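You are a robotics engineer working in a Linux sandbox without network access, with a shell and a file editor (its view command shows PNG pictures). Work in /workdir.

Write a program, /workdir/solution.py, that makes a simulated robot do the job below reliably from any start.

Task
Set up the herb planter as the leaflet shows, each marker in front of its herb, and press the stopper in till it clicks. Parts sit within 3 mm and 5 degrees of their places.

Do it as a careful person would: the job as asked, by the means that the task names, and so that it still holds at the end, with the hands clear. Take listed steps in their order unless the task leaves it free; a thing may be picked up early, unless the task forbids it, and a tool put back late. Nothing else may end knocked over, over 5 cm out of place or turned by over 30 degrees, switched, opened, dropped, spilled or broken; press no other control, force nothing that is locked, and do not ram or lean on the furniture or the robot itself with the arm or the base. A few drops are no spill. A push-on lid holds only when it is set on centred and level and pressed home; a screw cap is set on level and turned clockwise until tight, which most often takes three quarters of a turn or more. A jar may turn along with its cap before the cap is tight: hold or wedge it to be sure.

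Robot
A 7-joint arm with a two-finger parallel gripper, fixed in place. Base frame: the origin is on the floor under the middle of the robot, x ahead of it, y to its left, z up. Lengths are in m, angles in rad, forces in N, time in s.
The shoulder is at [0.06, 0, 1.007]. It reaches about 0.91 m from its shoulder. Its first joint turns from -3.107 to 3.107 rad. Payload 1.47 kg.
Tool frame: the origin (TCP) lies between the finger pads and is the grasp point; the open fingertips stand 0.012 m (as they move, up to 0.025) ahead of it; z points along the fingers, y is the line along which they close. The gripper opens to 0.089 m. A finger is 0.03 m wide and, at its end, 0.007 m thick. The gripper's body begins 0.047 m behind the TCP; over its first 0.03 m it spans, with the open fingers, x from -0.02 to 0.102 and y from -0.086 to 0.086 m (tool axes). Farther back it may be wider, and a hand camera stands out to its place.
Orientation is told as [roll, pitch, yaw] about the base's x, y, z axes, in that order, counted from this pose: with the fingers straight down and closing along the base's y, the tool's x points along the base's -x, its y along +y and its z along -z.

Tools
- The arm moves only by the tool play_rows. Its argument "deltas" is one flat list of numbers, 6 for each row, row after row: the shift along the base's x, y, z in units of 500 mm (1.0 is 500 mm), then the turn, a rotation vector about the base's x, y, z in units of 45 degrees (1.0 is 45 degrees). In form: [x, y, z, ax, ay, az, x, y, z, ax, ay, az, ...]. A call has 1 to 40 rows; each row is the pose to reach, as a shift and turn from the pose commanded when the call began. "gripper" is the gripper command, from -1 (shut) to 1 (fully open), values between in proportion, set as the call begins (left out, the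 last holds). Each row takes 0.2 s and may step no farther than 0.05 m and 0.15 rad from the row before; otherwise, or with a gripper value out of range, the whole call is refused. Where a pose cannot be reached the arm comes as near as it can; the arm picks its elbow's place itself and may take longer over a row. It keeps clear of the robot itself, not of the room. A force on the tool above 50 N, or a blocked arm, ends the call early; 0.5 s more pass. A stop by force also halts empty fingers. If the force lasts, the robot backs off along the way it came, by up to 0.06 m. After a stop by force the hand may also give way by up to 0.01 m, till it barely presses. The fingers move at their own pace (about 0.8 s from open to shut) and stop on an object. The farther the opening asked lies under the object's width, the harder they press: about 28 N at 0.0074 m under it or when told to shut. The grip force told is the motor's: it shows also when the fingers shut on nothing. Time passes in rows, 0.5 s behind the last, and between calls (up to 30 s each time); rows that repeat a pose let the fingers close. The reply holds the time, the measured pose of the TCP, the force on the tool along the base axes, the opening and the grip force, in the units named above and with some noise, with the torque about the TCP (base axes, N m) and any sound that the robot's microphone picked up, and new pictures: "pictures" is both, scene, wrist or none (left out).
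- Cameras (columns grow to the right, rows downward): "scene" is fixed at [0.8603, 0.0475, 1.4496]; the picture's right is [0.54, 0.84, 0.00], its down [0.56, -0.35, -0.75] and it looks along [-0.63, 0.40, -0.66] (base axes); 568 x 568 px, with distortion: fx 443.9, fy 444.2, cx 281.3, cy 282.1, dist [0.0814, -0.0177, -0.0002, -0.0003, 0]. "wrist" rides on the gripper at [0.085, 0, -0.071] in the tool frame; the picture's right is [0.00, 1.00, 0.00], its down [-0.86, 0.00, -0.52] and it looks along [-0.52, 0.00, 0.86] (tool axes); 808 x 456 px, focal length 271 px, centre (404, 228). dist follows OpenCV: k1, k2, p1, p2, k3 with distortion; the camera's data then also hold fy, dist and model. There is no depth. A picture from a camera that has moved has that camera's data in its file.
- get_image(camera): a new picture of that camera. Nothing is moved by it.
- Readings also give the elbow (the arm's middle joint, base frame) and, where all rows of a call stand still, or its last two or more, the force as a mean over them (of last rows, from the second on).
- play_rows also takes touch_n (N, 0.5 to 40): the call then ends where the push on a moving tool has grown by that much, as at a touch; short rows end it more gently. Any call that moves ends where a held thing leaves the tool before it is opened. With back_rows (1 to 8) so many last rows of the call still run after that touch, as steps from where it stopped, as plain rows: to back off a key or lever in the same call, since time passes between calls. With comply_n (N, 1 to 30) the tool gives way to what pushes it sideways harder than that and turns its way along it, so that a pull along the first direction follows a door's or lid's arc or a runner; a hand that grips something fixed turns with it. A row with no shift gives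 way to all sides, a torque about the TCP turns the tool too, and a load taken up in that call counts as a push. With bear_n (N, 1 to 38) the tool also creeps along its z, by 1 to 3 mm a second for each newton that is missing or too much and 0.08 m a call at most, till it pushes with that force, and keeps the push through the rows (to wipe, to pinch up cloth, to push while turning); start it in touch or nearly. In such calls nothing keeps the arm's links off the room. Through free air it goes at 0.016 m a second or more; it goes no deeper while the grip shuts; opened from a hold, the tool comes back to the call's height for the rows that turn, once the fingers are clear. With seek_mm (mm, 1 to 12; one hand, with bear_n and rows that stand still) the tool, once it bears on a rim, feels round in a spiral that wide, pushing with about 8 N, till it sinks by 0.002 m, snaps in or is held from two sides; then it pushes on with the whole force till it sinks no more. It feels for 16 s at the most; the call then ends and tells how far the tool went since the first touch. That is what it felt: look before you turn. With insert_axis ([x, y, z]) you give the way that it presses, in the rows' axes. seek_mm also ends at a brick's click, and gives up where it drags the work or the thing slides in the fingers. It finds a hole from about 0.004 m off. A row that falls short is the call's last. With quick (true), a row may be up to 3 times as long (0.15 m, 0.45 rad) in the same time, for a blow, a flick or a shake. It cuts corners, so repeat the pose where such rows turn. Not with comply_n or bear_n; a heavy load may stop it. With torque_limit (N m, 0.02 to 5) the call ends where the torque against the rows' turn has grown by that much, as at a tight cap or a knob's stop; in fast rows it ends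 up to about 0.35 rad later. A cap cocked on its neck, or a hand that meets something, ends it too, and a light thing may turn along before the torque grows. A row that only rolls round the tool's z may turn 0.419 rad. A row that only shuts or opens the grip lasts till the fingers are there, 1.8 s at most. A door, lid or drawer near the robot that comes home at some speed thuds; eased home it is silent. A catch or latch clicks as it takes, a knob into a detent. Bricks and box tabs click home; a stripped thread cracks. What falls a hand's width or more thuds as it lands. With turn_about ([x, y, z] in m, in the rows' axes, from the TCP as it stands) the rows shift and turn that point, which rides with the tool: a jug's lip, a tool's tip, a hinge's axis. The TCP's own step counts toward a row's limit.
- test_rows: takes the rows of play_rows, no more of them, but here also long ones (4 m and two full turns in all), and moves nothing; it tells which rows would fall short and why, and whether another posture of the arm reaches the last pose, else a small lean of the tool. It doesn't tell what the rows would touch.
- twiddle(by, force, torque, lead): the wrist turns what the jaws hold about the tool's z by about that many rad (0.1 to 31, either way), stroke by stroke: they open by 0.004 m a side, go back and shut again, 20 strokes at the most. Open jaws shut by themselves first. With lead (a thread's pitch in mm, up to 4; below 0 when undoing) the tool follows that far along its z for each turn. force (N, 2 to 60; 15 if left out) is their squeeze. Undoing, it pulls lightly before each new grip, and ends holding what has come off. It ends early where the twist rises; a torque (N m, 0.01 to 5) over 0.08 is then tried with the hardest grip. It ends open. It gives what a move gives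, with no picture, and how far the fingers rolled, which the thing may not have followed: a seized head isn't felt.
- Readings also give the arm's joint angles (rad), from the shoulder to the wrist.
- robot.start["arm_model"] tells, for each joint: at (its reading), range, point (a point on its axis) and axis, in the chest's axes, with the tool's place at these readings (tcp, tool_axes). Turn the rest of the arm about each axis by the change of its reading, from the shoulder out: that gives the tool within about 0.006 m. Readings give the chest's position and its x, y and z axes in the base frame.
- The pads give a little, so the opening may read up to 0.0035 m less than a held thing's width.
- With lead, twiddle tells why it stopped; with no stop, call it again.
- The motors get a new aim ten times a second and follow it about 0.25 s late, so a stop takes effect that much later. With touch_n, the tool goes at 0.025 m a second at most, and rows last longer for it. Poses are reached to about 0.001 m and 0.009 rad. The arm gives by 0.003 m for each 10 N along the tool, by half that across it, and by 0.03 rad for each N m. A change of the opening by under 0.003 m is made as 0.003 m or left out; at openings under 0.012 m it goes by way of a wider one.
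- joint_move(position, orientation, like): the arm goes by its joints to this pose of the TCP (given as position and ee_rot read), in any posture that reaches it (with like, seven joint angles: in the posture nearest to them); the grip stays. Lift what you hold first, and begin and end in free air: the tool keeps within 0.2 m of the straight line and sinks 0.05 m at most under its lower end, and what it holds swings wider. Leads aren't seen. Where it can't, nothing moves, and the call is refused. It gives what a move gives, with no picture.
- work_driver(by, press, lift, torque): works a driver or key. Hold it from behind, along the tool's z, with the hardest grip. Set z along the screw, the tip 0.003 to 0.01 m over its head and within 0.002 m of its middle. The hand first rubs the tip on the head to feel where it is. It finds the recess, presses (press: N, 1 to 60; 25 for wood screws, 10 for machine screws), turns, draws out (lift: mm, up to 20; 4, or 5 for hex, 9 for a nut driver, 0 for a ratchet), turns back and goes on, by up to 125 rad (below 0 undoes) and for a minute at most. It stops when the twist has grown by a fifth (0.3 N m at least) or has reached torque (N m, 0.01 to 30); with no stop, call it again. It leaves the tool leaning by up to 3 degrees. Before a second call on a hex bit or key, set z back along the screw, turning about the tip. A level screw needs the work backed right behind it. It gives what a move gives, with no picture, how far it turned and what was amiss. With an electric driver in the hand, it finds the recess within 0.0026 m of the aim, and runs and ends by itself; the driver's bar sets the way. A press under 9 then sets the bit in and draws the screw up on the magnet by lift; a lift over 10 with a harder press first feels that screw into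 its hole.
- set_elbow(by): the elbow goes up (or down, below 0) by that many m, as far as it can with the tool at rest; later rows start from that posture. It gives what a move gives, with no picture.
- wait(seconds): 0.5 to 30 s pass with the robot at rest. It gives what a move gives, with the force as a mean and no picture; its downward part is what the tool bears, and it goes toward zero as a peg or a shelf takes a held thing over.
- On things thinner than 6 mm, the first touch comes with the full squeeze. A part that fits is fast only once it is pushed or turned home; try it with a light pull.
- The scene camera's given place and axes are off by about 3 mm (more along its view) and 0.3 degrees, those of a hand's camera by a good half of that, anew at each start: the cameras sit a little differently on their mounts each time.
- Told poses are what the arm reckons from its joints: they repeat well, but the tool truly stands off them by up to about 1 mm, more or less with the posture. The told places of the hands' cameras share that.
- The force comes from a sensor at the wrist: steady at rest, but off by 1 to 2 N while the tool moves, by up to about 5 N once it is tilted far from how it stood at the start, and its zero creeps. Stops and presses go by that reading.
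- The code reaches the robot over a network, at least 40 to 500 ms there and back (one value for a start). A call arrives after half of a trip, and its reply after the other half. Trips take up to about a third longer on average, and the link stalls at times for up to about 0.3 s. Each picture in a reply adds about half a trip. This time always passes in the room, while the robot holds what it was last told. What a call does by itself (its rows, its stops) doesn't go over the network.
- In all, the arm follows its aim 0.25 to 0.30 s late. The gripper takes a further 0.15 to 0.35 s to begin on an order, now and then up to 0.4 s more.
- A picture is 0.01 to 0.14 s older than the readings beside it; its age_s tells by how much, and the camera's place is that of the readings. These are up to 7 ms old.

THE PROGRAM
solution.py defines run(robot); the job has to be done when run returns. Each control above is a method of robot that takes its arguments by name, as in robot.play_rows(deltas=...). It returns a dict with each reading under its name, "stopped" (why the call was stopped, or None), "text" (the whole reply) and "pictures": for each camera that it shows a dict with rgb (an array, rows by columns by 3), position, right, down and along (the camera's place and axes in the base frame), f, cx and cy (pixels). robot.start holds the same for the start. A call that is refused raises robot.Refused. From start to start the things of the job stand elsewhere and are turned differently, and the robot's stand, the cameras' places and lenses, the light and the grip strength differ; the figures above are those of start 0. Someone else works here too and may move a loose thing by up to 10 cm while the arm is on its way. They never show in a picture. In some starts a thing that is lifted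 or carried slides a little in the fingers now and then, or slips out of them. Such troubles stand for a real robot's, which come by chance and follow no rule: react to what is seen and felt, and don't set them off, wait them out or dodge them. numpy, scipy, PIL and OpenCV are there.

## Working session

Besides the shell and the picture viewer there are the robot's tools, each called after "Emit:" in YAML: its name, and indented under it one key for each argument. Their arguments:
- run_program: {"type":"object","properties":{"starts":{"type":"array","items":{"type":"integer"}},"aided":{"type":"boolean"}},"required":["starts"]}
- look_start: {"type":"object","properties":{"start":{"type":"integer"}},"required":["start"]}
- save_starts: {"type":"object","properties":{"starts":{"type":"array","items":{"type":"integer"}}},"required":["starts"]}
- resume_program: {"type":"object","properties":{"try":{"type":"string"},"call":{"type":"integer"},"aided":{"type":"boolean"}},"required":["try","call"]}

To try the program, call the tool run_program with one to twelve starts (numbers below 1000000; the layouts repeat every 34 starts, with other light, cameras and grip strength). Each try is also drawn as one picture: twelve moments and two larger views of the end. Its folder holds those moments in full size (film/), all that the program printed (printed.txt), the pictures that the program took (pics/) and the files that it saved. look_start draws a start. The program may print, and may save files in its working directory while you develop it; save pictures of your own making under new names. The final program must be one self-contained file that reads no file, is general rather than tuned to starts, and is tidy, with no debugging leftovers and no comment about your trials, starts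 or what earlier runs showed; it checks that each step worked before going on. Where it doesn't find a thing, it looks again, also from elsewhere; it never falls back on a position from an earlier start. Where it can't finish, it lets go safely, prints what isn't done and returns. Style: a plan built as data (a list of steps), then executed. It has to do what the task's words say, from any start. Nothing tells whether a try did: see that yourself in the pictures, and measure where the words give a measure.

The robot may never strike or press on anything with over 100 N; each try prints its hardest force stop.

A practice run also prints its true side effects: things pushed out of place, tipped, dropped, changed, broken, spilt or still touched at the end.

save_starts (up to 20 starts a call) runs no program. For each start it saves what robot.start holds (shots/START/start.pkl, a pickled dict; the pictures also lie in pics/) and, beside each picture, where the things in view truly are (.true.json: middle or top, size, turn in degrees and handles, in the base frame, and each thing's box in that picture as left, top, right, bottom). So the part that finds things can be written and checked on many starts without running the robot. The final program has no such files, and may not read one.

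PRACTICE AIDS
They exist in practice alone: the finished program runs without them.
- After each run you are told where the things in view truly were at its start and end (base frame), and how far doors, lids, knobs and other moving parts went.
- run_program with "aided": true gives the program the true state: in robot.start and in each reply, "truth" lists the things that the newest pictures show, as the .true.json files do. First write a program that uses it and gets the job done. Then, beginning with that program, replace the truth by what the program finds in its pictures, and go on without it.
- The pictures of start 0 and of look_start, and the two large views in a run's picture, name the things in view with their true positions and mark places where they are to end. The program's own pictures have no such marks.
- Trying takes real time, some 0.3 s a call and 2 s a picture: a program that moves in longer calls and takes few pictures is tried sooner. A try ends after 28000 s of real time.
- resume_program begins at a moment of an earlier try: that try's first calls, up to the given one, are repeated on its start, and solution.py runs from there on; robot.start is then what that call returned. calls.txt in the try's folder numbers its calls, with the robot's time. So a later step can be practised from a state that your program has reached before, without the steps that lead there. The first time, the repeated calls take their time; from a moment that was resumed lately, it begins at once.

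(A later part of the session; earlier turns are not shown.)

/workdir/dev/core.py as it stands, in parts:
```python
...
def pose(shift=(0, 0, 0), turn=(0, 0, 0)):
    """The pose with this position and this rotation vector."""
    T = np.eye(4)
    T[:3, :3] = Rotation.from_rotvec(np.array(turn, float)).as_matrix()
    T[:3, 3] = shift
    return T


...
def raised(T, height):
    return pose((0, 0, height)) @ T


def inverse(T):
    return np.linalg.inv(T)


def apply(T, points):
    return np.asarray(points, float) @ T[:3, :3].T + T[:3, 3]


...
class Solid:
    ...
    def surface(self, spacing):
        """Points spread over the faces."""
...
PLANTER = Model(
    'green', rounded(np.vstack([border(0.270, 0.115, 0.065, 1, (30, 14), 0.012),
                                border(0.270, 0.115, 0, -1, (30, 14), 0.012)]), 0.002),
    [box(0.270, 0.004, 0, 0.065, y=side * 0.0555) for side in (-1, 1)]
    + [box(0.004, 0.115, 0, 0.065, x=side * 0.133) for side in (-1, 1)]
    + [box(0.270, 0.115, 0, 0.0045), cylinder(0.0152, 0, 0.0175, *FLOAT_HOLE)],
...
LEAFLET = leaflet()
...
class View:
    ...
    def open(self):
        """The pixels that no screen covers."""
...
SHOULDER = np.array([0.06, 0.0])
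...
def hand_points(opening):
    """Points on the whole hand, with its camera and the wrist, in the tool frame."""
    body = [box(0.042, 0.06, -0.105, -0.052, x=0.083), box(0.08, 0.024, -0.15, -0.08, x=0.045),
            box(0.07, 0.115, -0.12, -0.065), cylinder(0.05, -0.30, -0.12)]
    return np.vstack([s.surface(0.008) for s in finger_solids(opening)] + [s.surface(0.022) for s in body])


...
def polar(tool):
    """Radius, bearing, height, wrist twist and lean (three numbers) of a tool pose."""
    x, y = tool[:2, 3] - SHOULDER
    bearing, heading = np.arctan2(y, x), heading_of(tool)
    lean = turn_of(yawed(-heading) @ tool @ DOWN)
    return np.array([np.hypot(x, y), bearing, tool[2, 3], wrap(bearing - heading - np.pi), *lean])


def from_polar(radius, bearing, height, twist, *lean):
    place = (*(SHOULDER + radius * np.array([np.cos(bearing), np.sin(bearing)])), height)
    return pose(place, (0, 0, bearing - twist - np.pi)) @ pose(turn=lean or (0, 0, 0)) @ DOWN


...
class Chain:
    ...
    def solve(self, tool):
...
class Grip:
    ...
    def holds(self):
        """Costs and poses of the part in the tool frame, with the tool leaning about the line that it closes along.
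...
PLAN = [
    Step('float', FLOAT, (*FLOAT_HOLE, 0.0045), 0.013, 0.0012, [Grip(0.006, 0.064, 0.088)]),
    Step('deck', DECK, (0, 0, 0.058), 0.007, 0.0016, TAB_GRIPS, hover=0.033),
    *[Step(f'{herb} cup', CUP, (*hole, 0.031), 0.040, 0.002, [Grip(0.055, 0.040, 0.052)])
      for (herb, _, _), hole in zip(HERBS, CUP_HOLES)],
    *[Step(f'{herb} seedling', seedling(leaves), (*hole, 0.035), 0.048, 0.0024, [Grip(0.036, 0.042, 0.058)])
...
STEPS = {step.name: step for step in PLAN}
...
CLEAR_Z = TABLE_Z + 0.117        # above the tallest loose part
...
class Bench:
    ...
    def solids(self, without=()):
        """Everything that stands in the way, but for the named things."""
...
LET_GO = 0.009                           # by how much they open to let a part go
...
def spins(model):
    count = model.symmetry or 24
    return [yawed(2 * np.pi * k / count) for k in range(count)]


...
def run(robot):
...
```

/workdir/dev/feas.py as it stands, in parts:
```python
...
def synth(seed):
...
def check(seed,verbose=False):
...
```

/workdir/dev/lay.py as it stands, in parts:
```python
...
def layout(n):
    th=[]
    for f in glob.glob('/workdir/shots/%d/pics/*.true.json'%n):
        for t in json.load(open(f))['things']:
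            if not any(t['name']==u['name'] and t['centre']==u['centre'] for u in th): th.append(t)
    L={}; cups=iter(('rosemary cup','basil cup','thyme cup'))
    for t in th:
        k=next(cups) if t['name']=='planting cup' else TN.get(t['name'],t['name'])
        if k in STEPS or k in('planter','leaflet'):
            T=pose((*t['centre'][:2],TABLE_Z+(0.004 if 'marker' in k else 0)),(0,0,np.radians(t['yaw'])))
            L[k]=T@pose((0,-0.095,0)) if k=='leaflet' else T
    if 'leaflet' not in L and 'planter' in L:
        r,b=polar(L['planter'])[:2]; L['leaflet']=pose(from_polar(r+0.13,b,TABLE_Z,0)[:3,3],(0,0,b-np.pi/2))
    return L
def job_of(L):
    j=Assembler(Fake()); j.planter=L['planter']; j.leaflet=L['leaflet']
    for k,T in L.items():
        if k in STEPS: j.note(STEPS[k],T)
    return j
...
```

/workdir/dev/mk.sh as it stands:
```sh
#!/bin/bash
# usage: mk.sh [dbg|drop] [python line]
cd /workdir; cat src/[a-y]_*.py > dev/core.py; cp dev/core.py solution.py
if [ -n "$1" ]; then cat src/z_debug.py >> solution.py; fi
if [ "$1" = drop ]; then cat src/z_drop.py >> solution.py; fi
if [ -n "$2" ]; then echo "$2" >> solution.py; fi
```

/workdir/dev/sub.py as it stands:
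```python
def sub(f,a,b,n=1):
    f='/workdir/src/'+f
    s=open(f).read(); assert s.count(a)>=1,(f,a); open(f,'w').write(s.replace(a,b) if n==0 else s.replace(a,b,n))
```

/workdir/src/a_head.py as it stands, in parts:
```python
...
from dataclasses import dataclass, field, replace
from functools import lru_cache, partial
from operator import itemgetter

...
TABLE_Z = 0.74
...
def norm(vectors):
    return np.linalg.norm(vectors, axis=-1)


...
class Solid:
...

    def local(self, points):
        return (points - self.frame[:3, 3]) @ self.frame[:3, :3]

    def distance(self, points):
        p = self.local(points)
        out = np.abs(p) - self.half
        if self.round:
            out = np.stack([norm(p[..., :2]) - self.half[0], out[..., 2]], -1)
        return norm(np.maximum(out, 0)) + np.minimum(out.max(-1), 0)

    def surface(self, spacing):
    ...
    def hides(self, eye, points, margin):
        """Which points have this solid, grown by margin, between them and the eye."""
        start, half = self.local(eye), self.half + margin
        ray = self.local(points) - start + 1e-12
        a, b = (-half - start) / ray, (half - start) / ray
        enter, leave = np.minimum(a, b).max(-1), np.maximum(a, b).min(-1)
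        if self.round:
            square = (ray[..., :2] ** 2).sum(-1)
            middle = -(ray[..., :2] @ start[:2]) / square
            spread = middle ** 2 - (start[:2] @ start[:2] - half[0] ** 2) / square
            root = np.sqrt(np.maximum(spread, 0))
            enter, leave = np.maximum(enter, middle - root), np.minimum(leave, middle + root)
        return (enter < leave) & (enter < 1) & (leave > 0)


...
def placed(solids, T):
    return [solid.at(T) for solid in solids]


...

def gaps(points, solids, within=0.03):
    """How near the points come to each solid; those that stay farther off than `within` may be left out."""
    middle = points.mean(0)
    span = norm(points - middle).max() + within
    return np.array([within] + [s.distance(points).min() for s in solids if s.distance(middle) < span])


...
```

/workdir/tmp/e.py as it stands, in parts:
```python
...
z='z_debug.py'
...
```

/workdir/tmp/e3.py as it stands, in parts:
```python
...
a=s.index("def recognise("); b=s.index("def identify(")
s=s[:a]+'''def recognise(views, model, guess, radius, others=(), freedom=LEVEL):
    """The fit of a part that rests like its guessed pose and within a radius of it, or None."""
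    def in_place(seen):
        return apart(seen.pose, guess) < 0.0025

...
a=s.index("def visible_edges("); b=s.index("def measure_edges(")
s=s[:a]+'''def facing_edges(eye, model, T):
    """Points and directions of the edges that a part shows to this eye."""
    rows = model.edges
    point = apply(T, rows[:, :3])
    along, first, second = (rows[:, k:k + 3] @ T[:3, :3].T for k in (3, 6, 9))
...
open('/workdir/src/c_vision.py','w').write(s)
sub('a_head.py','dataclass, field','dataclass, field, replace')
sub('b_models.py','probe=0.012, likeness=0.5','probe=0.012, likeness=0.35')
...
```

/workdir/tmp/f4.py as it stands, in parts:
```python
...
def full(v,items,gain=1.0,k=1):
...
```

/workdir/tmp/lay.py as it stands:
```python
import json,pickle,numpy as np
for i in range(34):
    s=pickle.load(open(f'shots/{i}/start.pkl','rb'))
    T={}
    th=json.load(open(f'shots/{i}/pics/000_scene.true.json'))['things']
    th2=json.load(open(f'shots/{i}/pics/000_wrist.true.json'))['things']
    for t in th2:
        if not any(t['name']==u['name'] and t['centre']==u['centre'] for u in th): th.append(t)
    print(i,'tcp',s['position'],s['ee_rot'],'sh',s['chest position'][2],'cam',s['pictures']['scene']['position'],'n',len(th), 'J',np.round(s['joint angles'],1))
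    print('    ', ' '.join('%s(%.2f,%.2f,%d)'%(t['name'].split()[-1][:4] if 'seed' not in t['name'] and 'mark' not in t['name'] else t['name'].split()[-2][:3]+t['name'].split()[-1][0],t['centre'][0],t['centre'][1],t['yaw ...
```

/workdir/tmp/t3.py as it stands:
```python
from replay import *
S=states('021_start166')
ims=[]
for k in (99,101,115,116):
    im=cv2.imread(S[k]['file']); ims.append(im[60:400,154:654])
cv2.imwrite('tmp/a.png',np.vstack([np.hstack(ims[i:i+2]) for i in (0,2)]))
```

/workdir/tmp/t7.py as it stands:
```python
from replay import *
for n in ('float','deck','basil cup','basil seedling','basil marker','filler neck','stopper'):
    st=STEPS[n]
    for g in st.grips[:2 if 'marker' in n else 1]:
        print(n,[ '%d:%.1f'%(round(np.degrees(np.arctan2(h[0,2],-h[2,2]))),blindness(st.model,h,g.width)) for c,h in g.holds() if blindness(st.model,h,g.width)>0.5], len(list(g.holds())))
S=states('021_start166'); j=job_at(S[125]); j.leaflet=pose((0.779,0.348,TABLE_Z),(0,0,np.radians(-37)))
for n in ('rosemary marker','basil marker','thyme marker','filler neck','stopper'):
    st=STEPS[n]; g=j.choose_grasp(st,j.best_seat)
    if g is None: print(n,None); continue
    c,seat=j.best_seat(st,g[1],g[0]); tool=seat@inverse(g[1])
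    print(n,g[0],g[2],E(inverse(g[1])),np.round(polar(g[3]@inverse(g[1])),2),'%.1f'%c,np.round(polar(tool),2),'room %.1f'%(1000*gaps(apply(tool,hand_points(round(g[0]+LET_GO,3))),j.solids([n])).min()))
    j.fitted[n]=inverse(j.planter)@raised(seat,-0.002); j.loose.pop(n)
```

```bash
cd /workdir && cat tmp/f0.txt tmp/f1.txt | wc -l; cat tmp/f0.txt tmp/f1.txt | grep -v "s $" | sort -n | cut -c1-220
```

```text
21
0 r0.60 yaw34 155s rosemary marker lean42 room6.5
3 r0.56 yaw-159 118s rosemary marker NONE r0.78>0.64; stopper NONE r0.81>0.56
4 r0.65 yaw-12 123s basil cup lean48 room2.9
8 r0.51 yaw169 108s rosemary cup NONE r0.82>0.49
10 r0.57 yaw7 97s filler neck NONE r0.71>0.56; stopper NONE r0.73>0.56
12 r0.64 yaw161 127s thyme cup NONE r0.82>0.65; rosemary marker lean48 room5.3
15 r0.52 yaw-21 95s basil seedling NONE r0.68>0.54
16 r0.58 yaw-16 119s thyme cup lean36 room3.3; basil seedling NONE r0.83>0.60
17 r0.51 yaw-24 92s thyme cup NONE r0.79>0.51; basil seedling NONE r0.68>0.53
```

```bash
cd /workdir && pkill -f feas.py; cat > tmp/t8.py <<'EOF'
from feas import *
import cProfile,pstats
ims=[]
for seed in (3,8,10,12,15,17):
    L=synth(seed); j=job_of(L); b=polar(j.planter)[1]; F=inverse(pose((*SHOULDER,0),(0,0,b)))
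    im=np.full((330,400,3),255,np.uint8)
    for s in j.solids():
        p=apply(F,s.surface(0.01)); cv2.polylines(im,[cv2.convexHull(np.stack([200-p[:,1]*350,340-p[:,0]*350],1).astype(np.int32))],True,(0,0,0))
    for k,T in j.loose.items():
        p=apply(F,T[:3,3]); cv2.putText(im,k[0]+k.split()[-1][0],(int(200-p[1]*350)+6,int(340-p[0]*350)),0,0.4,(0,0,255))
    cv2.putText(im,str(seed),(5,15),0,0.5,(255,0,0)); ims.append(im)
cv2.imwrite('tmp/a.png',np.vstack([np.hstack(ims[:3]),np.hstack(ims[3:])]))
cProfile.run('check(1)','tmp/prof'); pstats.Stats('tmp/prof').sort_stats('cumtime').print_stats(14)
EOF
dev/py tmp/t8.py | tail -n 22 | cut -c1-130
```

```text
23 tcp [0.1349, 0.3531, 0.9935] [0.0, 0.001, 0.0] sh 1.0071 cam [ 6.0000e-04 -4.7890e-01  1.3556e+00] n 14 J [ 1.4 -0.4 -0.   2.3 
     plan(0.58,0.10,-89) floa(0.33,-0.12,-55) deck(0.41,0.10,-97) cup(0.42,0.53,-148) ross(0.44,0.40,-15) rosm(0.57,-0.20,15) cup(
24 tcp [0.436, 0.138, 1.0194] [0.002, 0.002, -0.005] sh 1.007 cam [-0.3105  0.2619  1.5036] n 15 J [ 1.6 -0.6 -1.   2.1 -0.5  1.4 
     plan(0.54,0.29,-45) floa(0.66,0.06,-68) deck(0.41,0.22,-44) cup(0.24,0.60,112) ross(0.24,0.35,-134) rosm(0.75,0.05,60) cup(0.
25 tcp [0.4429, 0.0281, 1.0309] [-0.007, -0.003, 0.004] sh 1.0071 cam [-0.0662  0.7326  1.4209] n 15 J [ 1.4 -0.8 -1.   2.1 -0.6  
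     plan(0.62,0.18,-120) floa(0.51,-0.01,-93) deck(0.41,0.15,-86) cup(0.67,0.55,153) ross(0.57,0.36,4) rosm(0.62,-0.12,29) cup(0.
26 tcp [0.4541, -0.0914, 1.0462] [0.0, -0.002, 0.002] sh 1.0071 cam [-0.5421  1.1996  1.7854] n 16 J [-1.7 -0.8  1.1  2.   0.7  1.
     plan(0.52,0.09,-90) floa(0.26,-0.03,-66) deck(0.38,0.12,-94) cup(0.33,0.40,157) ross(0.61,0.45,-158) rosm(0.46,-0.15,0) cup(0
27 tcp [0.3808, 0.0949, 1.0823] [0.0, -0.002, 0.001] sh 1.0069 cam [-0.0647  0.6191  1.4294] n 14 J [ 1.2 -0.7 -0.6  2.2 -0.4  1.5
     plan(0.53,0.01,-110) floa(0.28,-0.18,-65) deck(0.32,-0.01,-96) cup(0.69,0.30,106) ross(0.41,0.27,-125) rosm(0.43,-0.25,20) cu
28 tcp [0.4103, 0.3417, 1.0654] [-0.002, 0.0, 0.0] sh 1.0071 cam [-0.409   0.5235  1.4153] n 15 J [ 0.7  0.   0.   1.7 -0.   1.4 -
     plan(0.46,0.47,-40) floa(0.48,0.22,-54) deck(0.34,0.33,-56) cup(0.21,0.66,-112) ross(0.31,0.59,-58) rosm(0.71,0.33,32) cup(0.
29 tcp [0.2184, 0.2834, 1.0844] [0.0, 0.002, 0.002] sh 1.007 cam [-0.2088 -0.4797  1.5427] n 15 J [ 1.1 -0.5 -0.   2.2  0.   1.5 -
     plan(0.50,-0.00,-83) floa(0.28,-0.10,-97) deck(0.34,0.09,-95) cup(0.65,0.29,67) ross(0.38,0.27,130) rosm(0.45,-0.28,10) cup(0
30 tcp [0.4278, 0.1947, 1.0212] [-0.002, -0.004, 0.001] sh 1.007 cam [ 0.7594 -0.3301  1.6469] n 14 J [ 1.2 -0.3 -0.6  2.1 -0.2  1
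     plan(0.67,0.27,135) floa(0.61,-0.04,-67) deck(0.51,0.12,-40) cup(0.31,0.25,78) ross(0.45,0.47,85) rosm(0.81,-0.08,12) cup(0.3
31 tcp [0.4232, -0.0265, 1.0592] [0.0, 0.0, 0.0] sh 1.0071 cam [0.0824 0.8842 1.4418] n 15 J [ 1.3 -0.9 -0.9  2.1 -0.6  1.6 -2.6]
     plan(0.58,0.17,-90) floa(0.48,-0.04,-77) deck(0.42,0.14,79) cup(0.39,0.47,-70) ross(0.59,0.39,-36) rosm(0.55,-0.10,12) cup(0.
32 tcp [0.3761, 0.1092, 1.1015] [0.0, 0.0, 0.0] sh 1.0071 cam [0.1755 0.6184 1.4836] n 14 J [ 1.2 -0.6 -0.6  2.1 -0.4  1.6 -2.4]
     plan(0.51,-0.02,-88) floa(0.33,-0.21,-87) deck(0.37,-0.01,-88) cup(0.40,0.26,65) ross(0.53,0.18,-51) rosm(0.53,-0.26,9) cup(0
33 tcp [0.1854, 0.4921, 1.0429] [0.0, 0.0, 0.0] sh 1.007 cam [-0.191   1.0343  1.4981] n 14 J [ 1.3  0.1  0.   1.7 -0.   1.3 -1.8]
     plan(0.45,0.48,-66) floa(0.51,0.25,-36) deck(0.34,0.34,-42) cup(0.05,0.67,46) ross(0.19,0.58,-156) rosm(0.65,0.26,43) cup(0.1Traceback (most recent call last):
  File "/workdir/tmp/t8.py", line 5, in <module>
    L=synth(seed); j=job_of(L); b=polar(j.planter)[1]; F=inverse(pose((*SHOULDER,0),(0,0,b)))
  File "/workdir/dev/feas.py", line 4, in synth
    rng=np.random.default_rng(seed); L0=layout(seed%34)
                                        ^^^^^^
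NameError: name 'layout' is not defined
```

View /workdir/tmp/a.png

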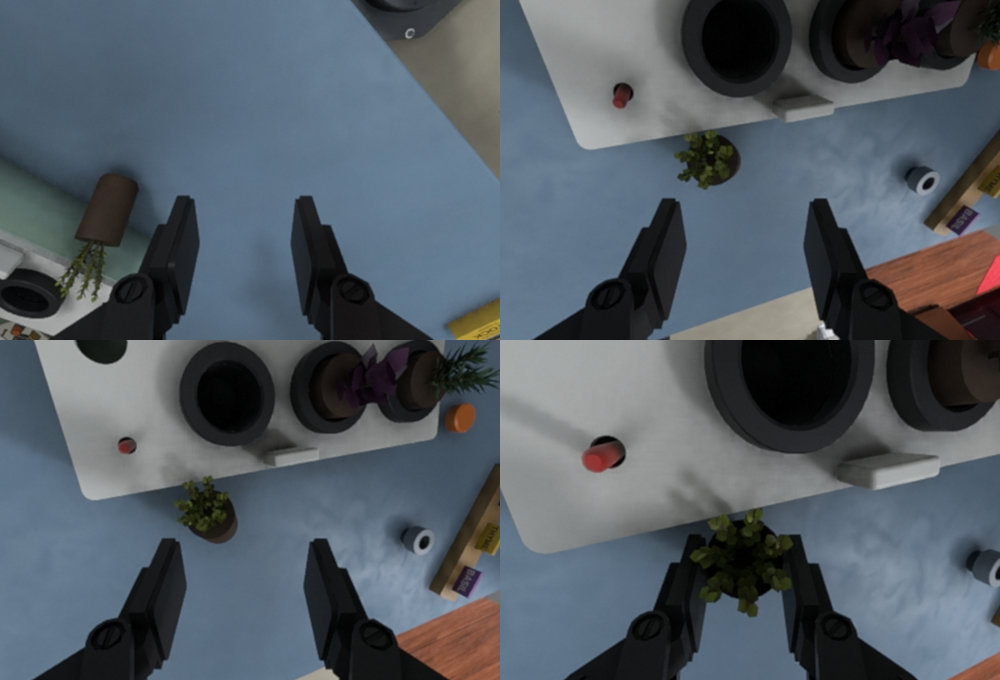

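```bash
cd /workdir && mkdir -p tmp/old && for f in tmp/*.py; do case $(basename $f) in t8.py|t7.py|t3.py) ;; *) mv $f tmp/old/;; esac; done; dev/py tmp/t8.py 2>&1 | tail -n 22 | cut -c1-130 | sed 's/ \+/ /g'
```

```text
 23667505 function calls in 89.635 seconds

 Ordered by: cumulative time
 List reduced from 311 to 14 due to restriction <14>

 ncalls tottime percall cumtime percall filename:lineno(function)
 1 0.000 0.000 89.635 89.635 {built-in method builtins.exec}
 1 0.000 0.000 89.635 89.635 <string>:1(<module>)
 1 0.003 0.003 89.635 89.635 /workdir/dev/feas.py:13(check)
 816 0.411 0.001 85.384 0.105 /workdir/dev/core.py:1335(best_of)
 13 0.008 0.001 85.100 6.546 /workdir/dev/core.py:1400(choose_grasp)
 10657 0.756 0.000 58.882 0.006 /workdir/dev/core.py:140(gaps)
 590476 10.202 0.000 56.265 0.000 /workdir/dev/core.py:91(distance)
 340 0.022 0.000 44.641 0.131 /workdir/dev/core.py:1366(best_seat)
 476 0.022 0.000 41.000 0.086 /workdir/dev/core.py:1356(best_pick)
 2719809 32.582 0.000 32.582 0.000 {method 'reduce' of 'numpy.ufunc' objects}
 918137 1.234 0.000 21.626 0.000 /workdir/dev/core.py:70(norm)
 958148 0.714 0.000 18.980 0.000 {method 'max' of 'numpy.ndarray' objects}
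```

View /workdir/tmp/a.png

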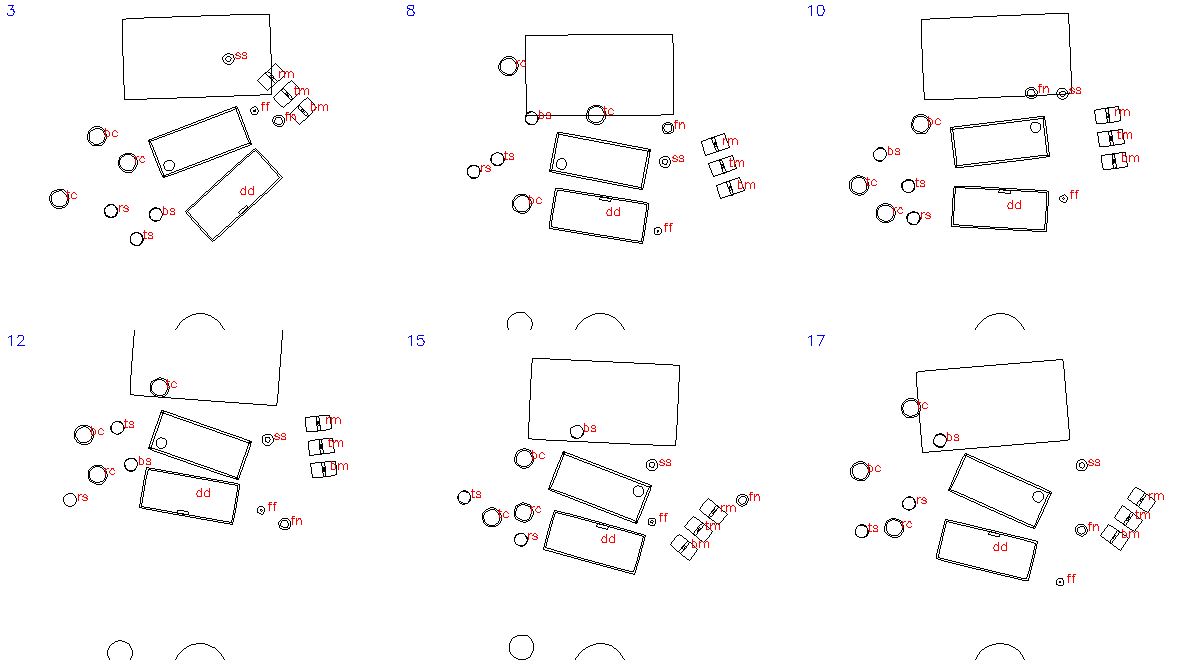

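```bash
cd /workdir && cat > tmp/e6.py <<'EOF'
from sub import sub
sub('a_head.py','''        p = self.local(points)
        out = np.abs(p) - self.half
        if self.round:
            out = np.stack([norm(p[..., :2]) - self.half[0], out[..., 2]], -1)
        return norm(np.maximum(out, 0)) + np.minimum(out.max(-1), 0)
''','''        x, y, z = np.abs(self.local(points)).T
        a, b, c = self.half
        out = np.array([np.sqrt(x * x + y * y) - a, z - c] if self.round else [x - a, y - b, z - c])
        return (np.sqrt((np.maximum(out, 0) ** 2).sum(0)) + np.minimum(out.max(0), 0)).T
''')
sub('a_head.py','''    return np.linalg.norm(vectors, axis=-1)''','''    return np.sqrt(np.einsum('...i,...i', vectors, vectors))''')
sub('a_head.py','''    middle = points.mean(0)
    span = norm(points - middle).max() + within
    return np.array([within] + [s.distance(points).min() for s in solids if s.distance(middle) < span])
''','''    columns = points.T.copy()
    low, high = columns.min(1) - within, columns.max(1) + within
    bounds = np.array([solid.bounds for solid in solids])
    near = ((bounds[:, 0] < high) & (bounds[:, 1] > low)).all(1)
    return np.array([within] + [solid.distance(points).min() for solid in compress(solids, near)])
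''')
sub('a_head.py','''    def local(self, points):''','''    @cached_property
    def bounds(self):
        """The least and the greatest x, y and z."""
        reach = np.abs(self.frame[:3, :3]) @ self.half
        return np.array([self.frame[:3, 3] - reach, self.frame[:3, 3] + reach])

    def local(self, points):''')
sub('a_head.py','from functools import lru_cache, partial\n','from functools import cached_property, lru_cache, partial\nfrom itertools import compress\n')
sub('a_head.py','''        enter, leave = np.minimum(a, b).max(-1), np.maximum(a, b).min(-1)
''','''        enter, leave = reduce(np.maximum, np.minimum(a, b).T).T, reduce(np.minimum, np.maximum(a, b).T).T
''')
sub('a_head.py','lru_cache, partial','lru_cache, partial, reduce')
s=open('/workdir/dev/lay.py').read()
s=s.replace("""        r,b=polar(L['planter'])[:2]; L['leaflet']=pose(from_polar(r+0.13,b,TABLE_Z,0)[:3,3],(0,0,b-np.pi/2))
""","""        r,b=polar(L['planter'])[:2]; pts=np.vstack([s.surface(0.01) for k,T in L.items() for s in placed((STEPS[k].model if k in STEPS else PLANTER).solids,T)])
        for d in np.arange(0.09,0.5,0.02):
            L['leaflet']=pose(from_polar(r+d,b,TABLE_Z,0)[:3,3],(0,0,b-np.pi/2))
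            if gaps(pts,placed(LEAFLET.solids,L['leaflet']),0.1).min()>0.035: break
""")
open('/workdir/dev/lay.py','w').write(s)
EOF
dev/py tmp/e6.py; dev/mk.sh dbg; cat > tmp/t8.py <<'EOF'
from feas import *
import cProfile,pstats
cProfile.run('check(1)','tmp/prof'); pstats.Stats('tmp/prof').sort_stats('cumtime').print_stats(12)
EOF
dev/py tmp/t8.py 2>&1 | tail -n 14 | cut -c1-130 | sed 's/ \+/ /g'
```

```text
 1 0.000 0.000 36.511 36.511 {built-in method builtins.exec}
 1 0.000 0.000 36.511 36.511 <string>:1(<module>)
 1 0.002 0.002 36.511 36.511 /workdir/dev/feas.py:13(check)
 13 0.006 0.000 33.465 2.574 /workdir/dev/core.py:1408(choose_grasp)
 808 0.298 0.000 32.652 0.040 /workdir/dev/core.py:1343(best_of)
 472 0.023 0.000 18.262 0.039 /workdir/dev/core.py:1364(best_pick)
 8680 0.136 0.000 16.827 0.002 /workdir/dev/core.py:728(in_sight)
 9637 0.802 0.000 16.535 0.002 /workdir/dev/core.py:155(unhidden)
 333700 9.921 0.000 15.789 0.000 /workdir/dev/core.py:113(hides)
 336 0.022 0.000 14.633 0.044 /workdir/dev/core.py:1374(best_seat)
 10558 0.369 0.000 7.759 0.001 /workdir/dev/core.py:146(gaps)
 3385 0.045 0.000 6.590 0.002 /workdir/dev/core.py:822(strain)
```

```bash
cd /workdir && cat > tmp/e7.py <<'EOF'
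from sub import sub
s=open('/workdir/src/a_head.py').read()
a=s.index("def gaps(")
s=s[:a]+'''def nearby(solids, points, within):
    """The solids that come near the box around these points."""
    columns, bounds = points.T.copy(), np.reshape([solid.bounds for solid in solids], (-1, 2, 3))
    return compress(solids, ((bounds[:, 0] < columns.max(1) + within) & (bounds[:, 1] > columns.min(1) - within)).all(1))


def gaps(points, solids, within=0.03):
    """How near the points come to each solid; those that stay farther off than `within` may be left out."""
    return np.array([within] + [solid.distance(points).min() for solid in nearby(solids, points, within)])


def unhidden(eye, points, solids, margin=0.0):
    seen = np.ones(points.shape[:-1], bool)
    for solid in nearby(solids, np.vstack([eye, points.reshape(-1, 3)]), 2 * margin):
        seen &= ~solid.hides(eye, points, margin)
    return seen
'''
open('/workdir/src/a_head.py','w').write(s)
EOF
dev/py tmp/e7.py; dev/mk.sh dbg; (dev/py dev/feas.py "range(0,136,2)" > tmp/f0.txt 2>&1 &) ; timeout 560 dev/py dev/feas.py "range(1,136,2)" > tmp/f1.txt 2>&1;  cat tmp/f0.txt tmp/f1.txt | wc -l; cat tmp/f0.txt tmp/f1.txt | grep -v "s $" | sort -n | cut -c1-220
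```

```text
36
0 r0.60 yaw34 40s rosemary marker lean48 room6.4
3 r0.55 yaw57 28s stopper lean48 room5.7
8 r0.51 yaw169 38s rosemary cup lean36 room3.3
12 r0.64 yaw161 55s rosemary marker lean48 room5.3
16 r0.58 yaw-16 55s thyme cup lean36 room3.3; basil seedling lean36 room2.4
28 r0.67 yaw-16 58s basil seedling NOWAY True; basil seedling lean42 room2.3; rosemary marker NONE r0.78>0.66; thyme marker lean42 room5.3
33 r0.66 yaw154 55s stopper lean48 room5.7
37 r0.57 yaw-126 29s stopper lean48 room5.7
```

```bash
cd /workdir && (dev/py dev/feas.py "range(39,136,2)" >> tmp/f1.txt 2>&1 &); cat > tmp/t2.py <<'EOF'
from feas import *
L=synth(28); j=job_of(L)
for st in PLAN[:8]: j.loose.pop(st.name); j.fitted[st.name]=pose(st.seat)
st=STEPS['rosemary marker']; solids=j.solids([st.name])
print(P(j.leaflet),P(j.planter),[P(T) for T in j.loose.values()])
for g in st.grips:
  seen=set()
  for c,held in g.holds():
    t=round(np.degrees(np.arctan2(held[0,2],-held[2,2])))
    if abs(t)>48 or abs(t)<18 or t in seen: continue
    seen.add(t); o=[]
    for kind,parts,op in (('seat',[raised(j.planter@pose(st.seat),0.002)@s for s in spins(st.model)],g.width+LET_GO),('pick',[j.loose[st.name]@s for s in spins(st.model)],g.width+0.01)):
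      for part in parts:
        tool=part@inverse(held); pts=apply(tool,hand_points(round(op,3)))
        js=j.arm.chain.solve(tool); jl=j.arm.chain.solve(raised(tool,max(CLEAR_Z-part[2,3],0.02)))
        if js is not None: o.append('%s room%5.1f j4 %4s %4s tw%4.1f'%(kind,gaps(pts,solids).min()*1000,'%.2f'%js[3],None if jl is None else '%.2f'%jl[3],polar(tool)[3]))
    print(g.width,t,' | '.join(o))
EOF
dev/py tmp/t2.py
```

```text
[560.78 594.85 740.  ] h-39.9 l0.0 [490.18 510.49 740.  ] h-56.1 l0.0 ['[747.18 369.49 744.  ] h32.0 l0.0', '[635.18 300.49 744.  ] h32.0 l0.0', '[691.18 334.49 744.  ] h32.0 l0.0', '[547.18 213.49 740.  ] h19.0 l0.0', '[667.18 434.49 740.  ] h61.0 l0.0']
0.04 -48 seat room  6.4 j4 1.88 1.92 tw-2.7
0.04 -42 seat room  6.5 j4 1.87 1.91 tw-2.7
0.04 -36 seat room  6.6 j4 1.87 1.89 tw-2.7
0.04 -30 seat room  6.7 j4 1.84 1.83 tw-2.7
0.04 -24 seat room  6.8 j4 1.77 1.74 tw-2.7
0.04 -18 seat room  6.9 j4 1.68 1.63 tw-2.7
0.04 18 seat room  6.9 j4 1.68 1.63 tw 0.4
0.04 24 seat room  6.8 j4 1.77 1.74 tw 0.4
0.04 30 seat room  6.7 j4 1.84 1.83 tw 0.4
0.04 36 seat room  6.6 j4 1.87 1.89 tw 0.4
0.04 42 seat room  6.5 j4 1.87 1.91 tw 0.4
0.04 48 seat room  6.4 j4 1.88 1.92 tw 0.4
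0.007 -48 seat room -9.6 j4 1.55 1.54 tw 2.0 | pick room -6.2 j4 1.46 1.56 tw 3.1
0.007 -42 seat room -6.6 j4 1.54 1.52 tw 2.0 | pick room  1.6 j4 1.44 1.51 tw 3.1
0.007 -36 seat room -0.4 j4 1.53 1.50 tw 2.0 | pick room  3.3 j4 1.40 1.41 tw 3.1
0.007 -30 seat room -1.3 j4 1.51 1.47 tw 2.0 | pick room  3.3 j4 1.29 1.27 tw 3.1
0.007 -24 seat room -3.7 j4 0.63 None tw-1.1 | seat room -3.7 j4 1.48 1.43 tw 2.0 | pick room  3.3 j4 1.13 1.08 tw 3.1
0.007 -18 seat room -4.0 j4 0.86 0.70 tw-1.1 | seat room -4.0 j4 1.44 1.38 tw 2.0 | pick room  3.4 j4 0.91 0.78 tw 3.1
0.007 18 seat room -4.0 j4 1.44 1.38 tw-1.1 | seat room -4.0 j4 0.86 0.70 tw 2.0 | pick room  3.4 j4 0.91 0.79 tw-0.1
0.007 24 seat room -3.7 j4 1.48 1.43 tw-1.1 | seat room -3.7 j4 0.63 None tw 2.0 | pick room  3.3 j4 1.14 1.08 tw-0.1
0.007 30 seat room -1.3 j4 1.51 1.47 tw-1.1 | pick room  3.3 j4 1.29 1.27 tw-0.1
0.007 36 seat room -0.4 j4 1.53 1.50 tw-1.1 | pick room  3.3 j4 1.40 1.41 tw-0.1
0.007 42 seat room -6.6 j4 1.54 1.52 tw-1.1 | pick room  3.3 j4 1.44 1.51 tw-0.1
0.007 48 seat room -9.6 j4 1.55 1.54 tw-1.2 | pick room  3.3 j4 1.46 1.56 tw-0.1
```

```bash
cd /workdir; ps aux | grep -c feas.py; cat tmp/f0.txt tmp/f1.txt | grep -v "s $" | sort -n; wc -l src/*.py; ls runs | tail -20; cat dev/mk.sh
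```

```text
3
0 r0.60 yaw34 40s rosemary marker lean48 room6.4
3 r0.55 yaw57 28s stopper lean48 room5.7
8 r0.51 yaw169 38s rosemary cup lean36 room3.3
12 r0.64 yaw161 55s rosemary marker lean48 room5.3
16 r0.58 yaw-16 55s thyme cup lean36 room3.3; basil seedling lean36 room2.4
28 r0.67 yaw-16 58s basil seedling NOWAY True; basil seedling lean42 room2.3; rosemary marker NONE r0.78>0.66; thyme marker lean42 room5.3
33 r0.66 yaw154 55s stopper lean48 room5.7
37 r0.57 yaw-126 29s stopper lean48 room5.7
  161 src/a_head.py
  164 src/b_models.py
  363 src/c_vision.py
  261 src/d_arm.py
   75 src/e_plan.py
  678 src/f_job.py
  113 src/z_debug.py
   30 src/z_drop.py
 1845 total
017_start100
017_start102
017_start105
018_start100
019_start102
019_start105
019_start106
019_start107
019_start108
019_start110
020_start111
020_start112
020_start113
020_start114
021_start138
021_start142
021_start144
021_start152
021_start162
021_start166
#!/bin/bash
# usage: mk.sh [dbg|drop] [python line]
cd /workdir; cat src/[a-y]_*.py > dev/core.py; cp dev/core.py solution.py
if [ -n "$1" ]; then cat src/z_debug.py >> solution.py; fi
if [ "$1" = drop ]; then cat src/z_drop.py >> solution.py; fi
if [ -n "$2" ]; then echo "$2" >> solution.py; fi
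```

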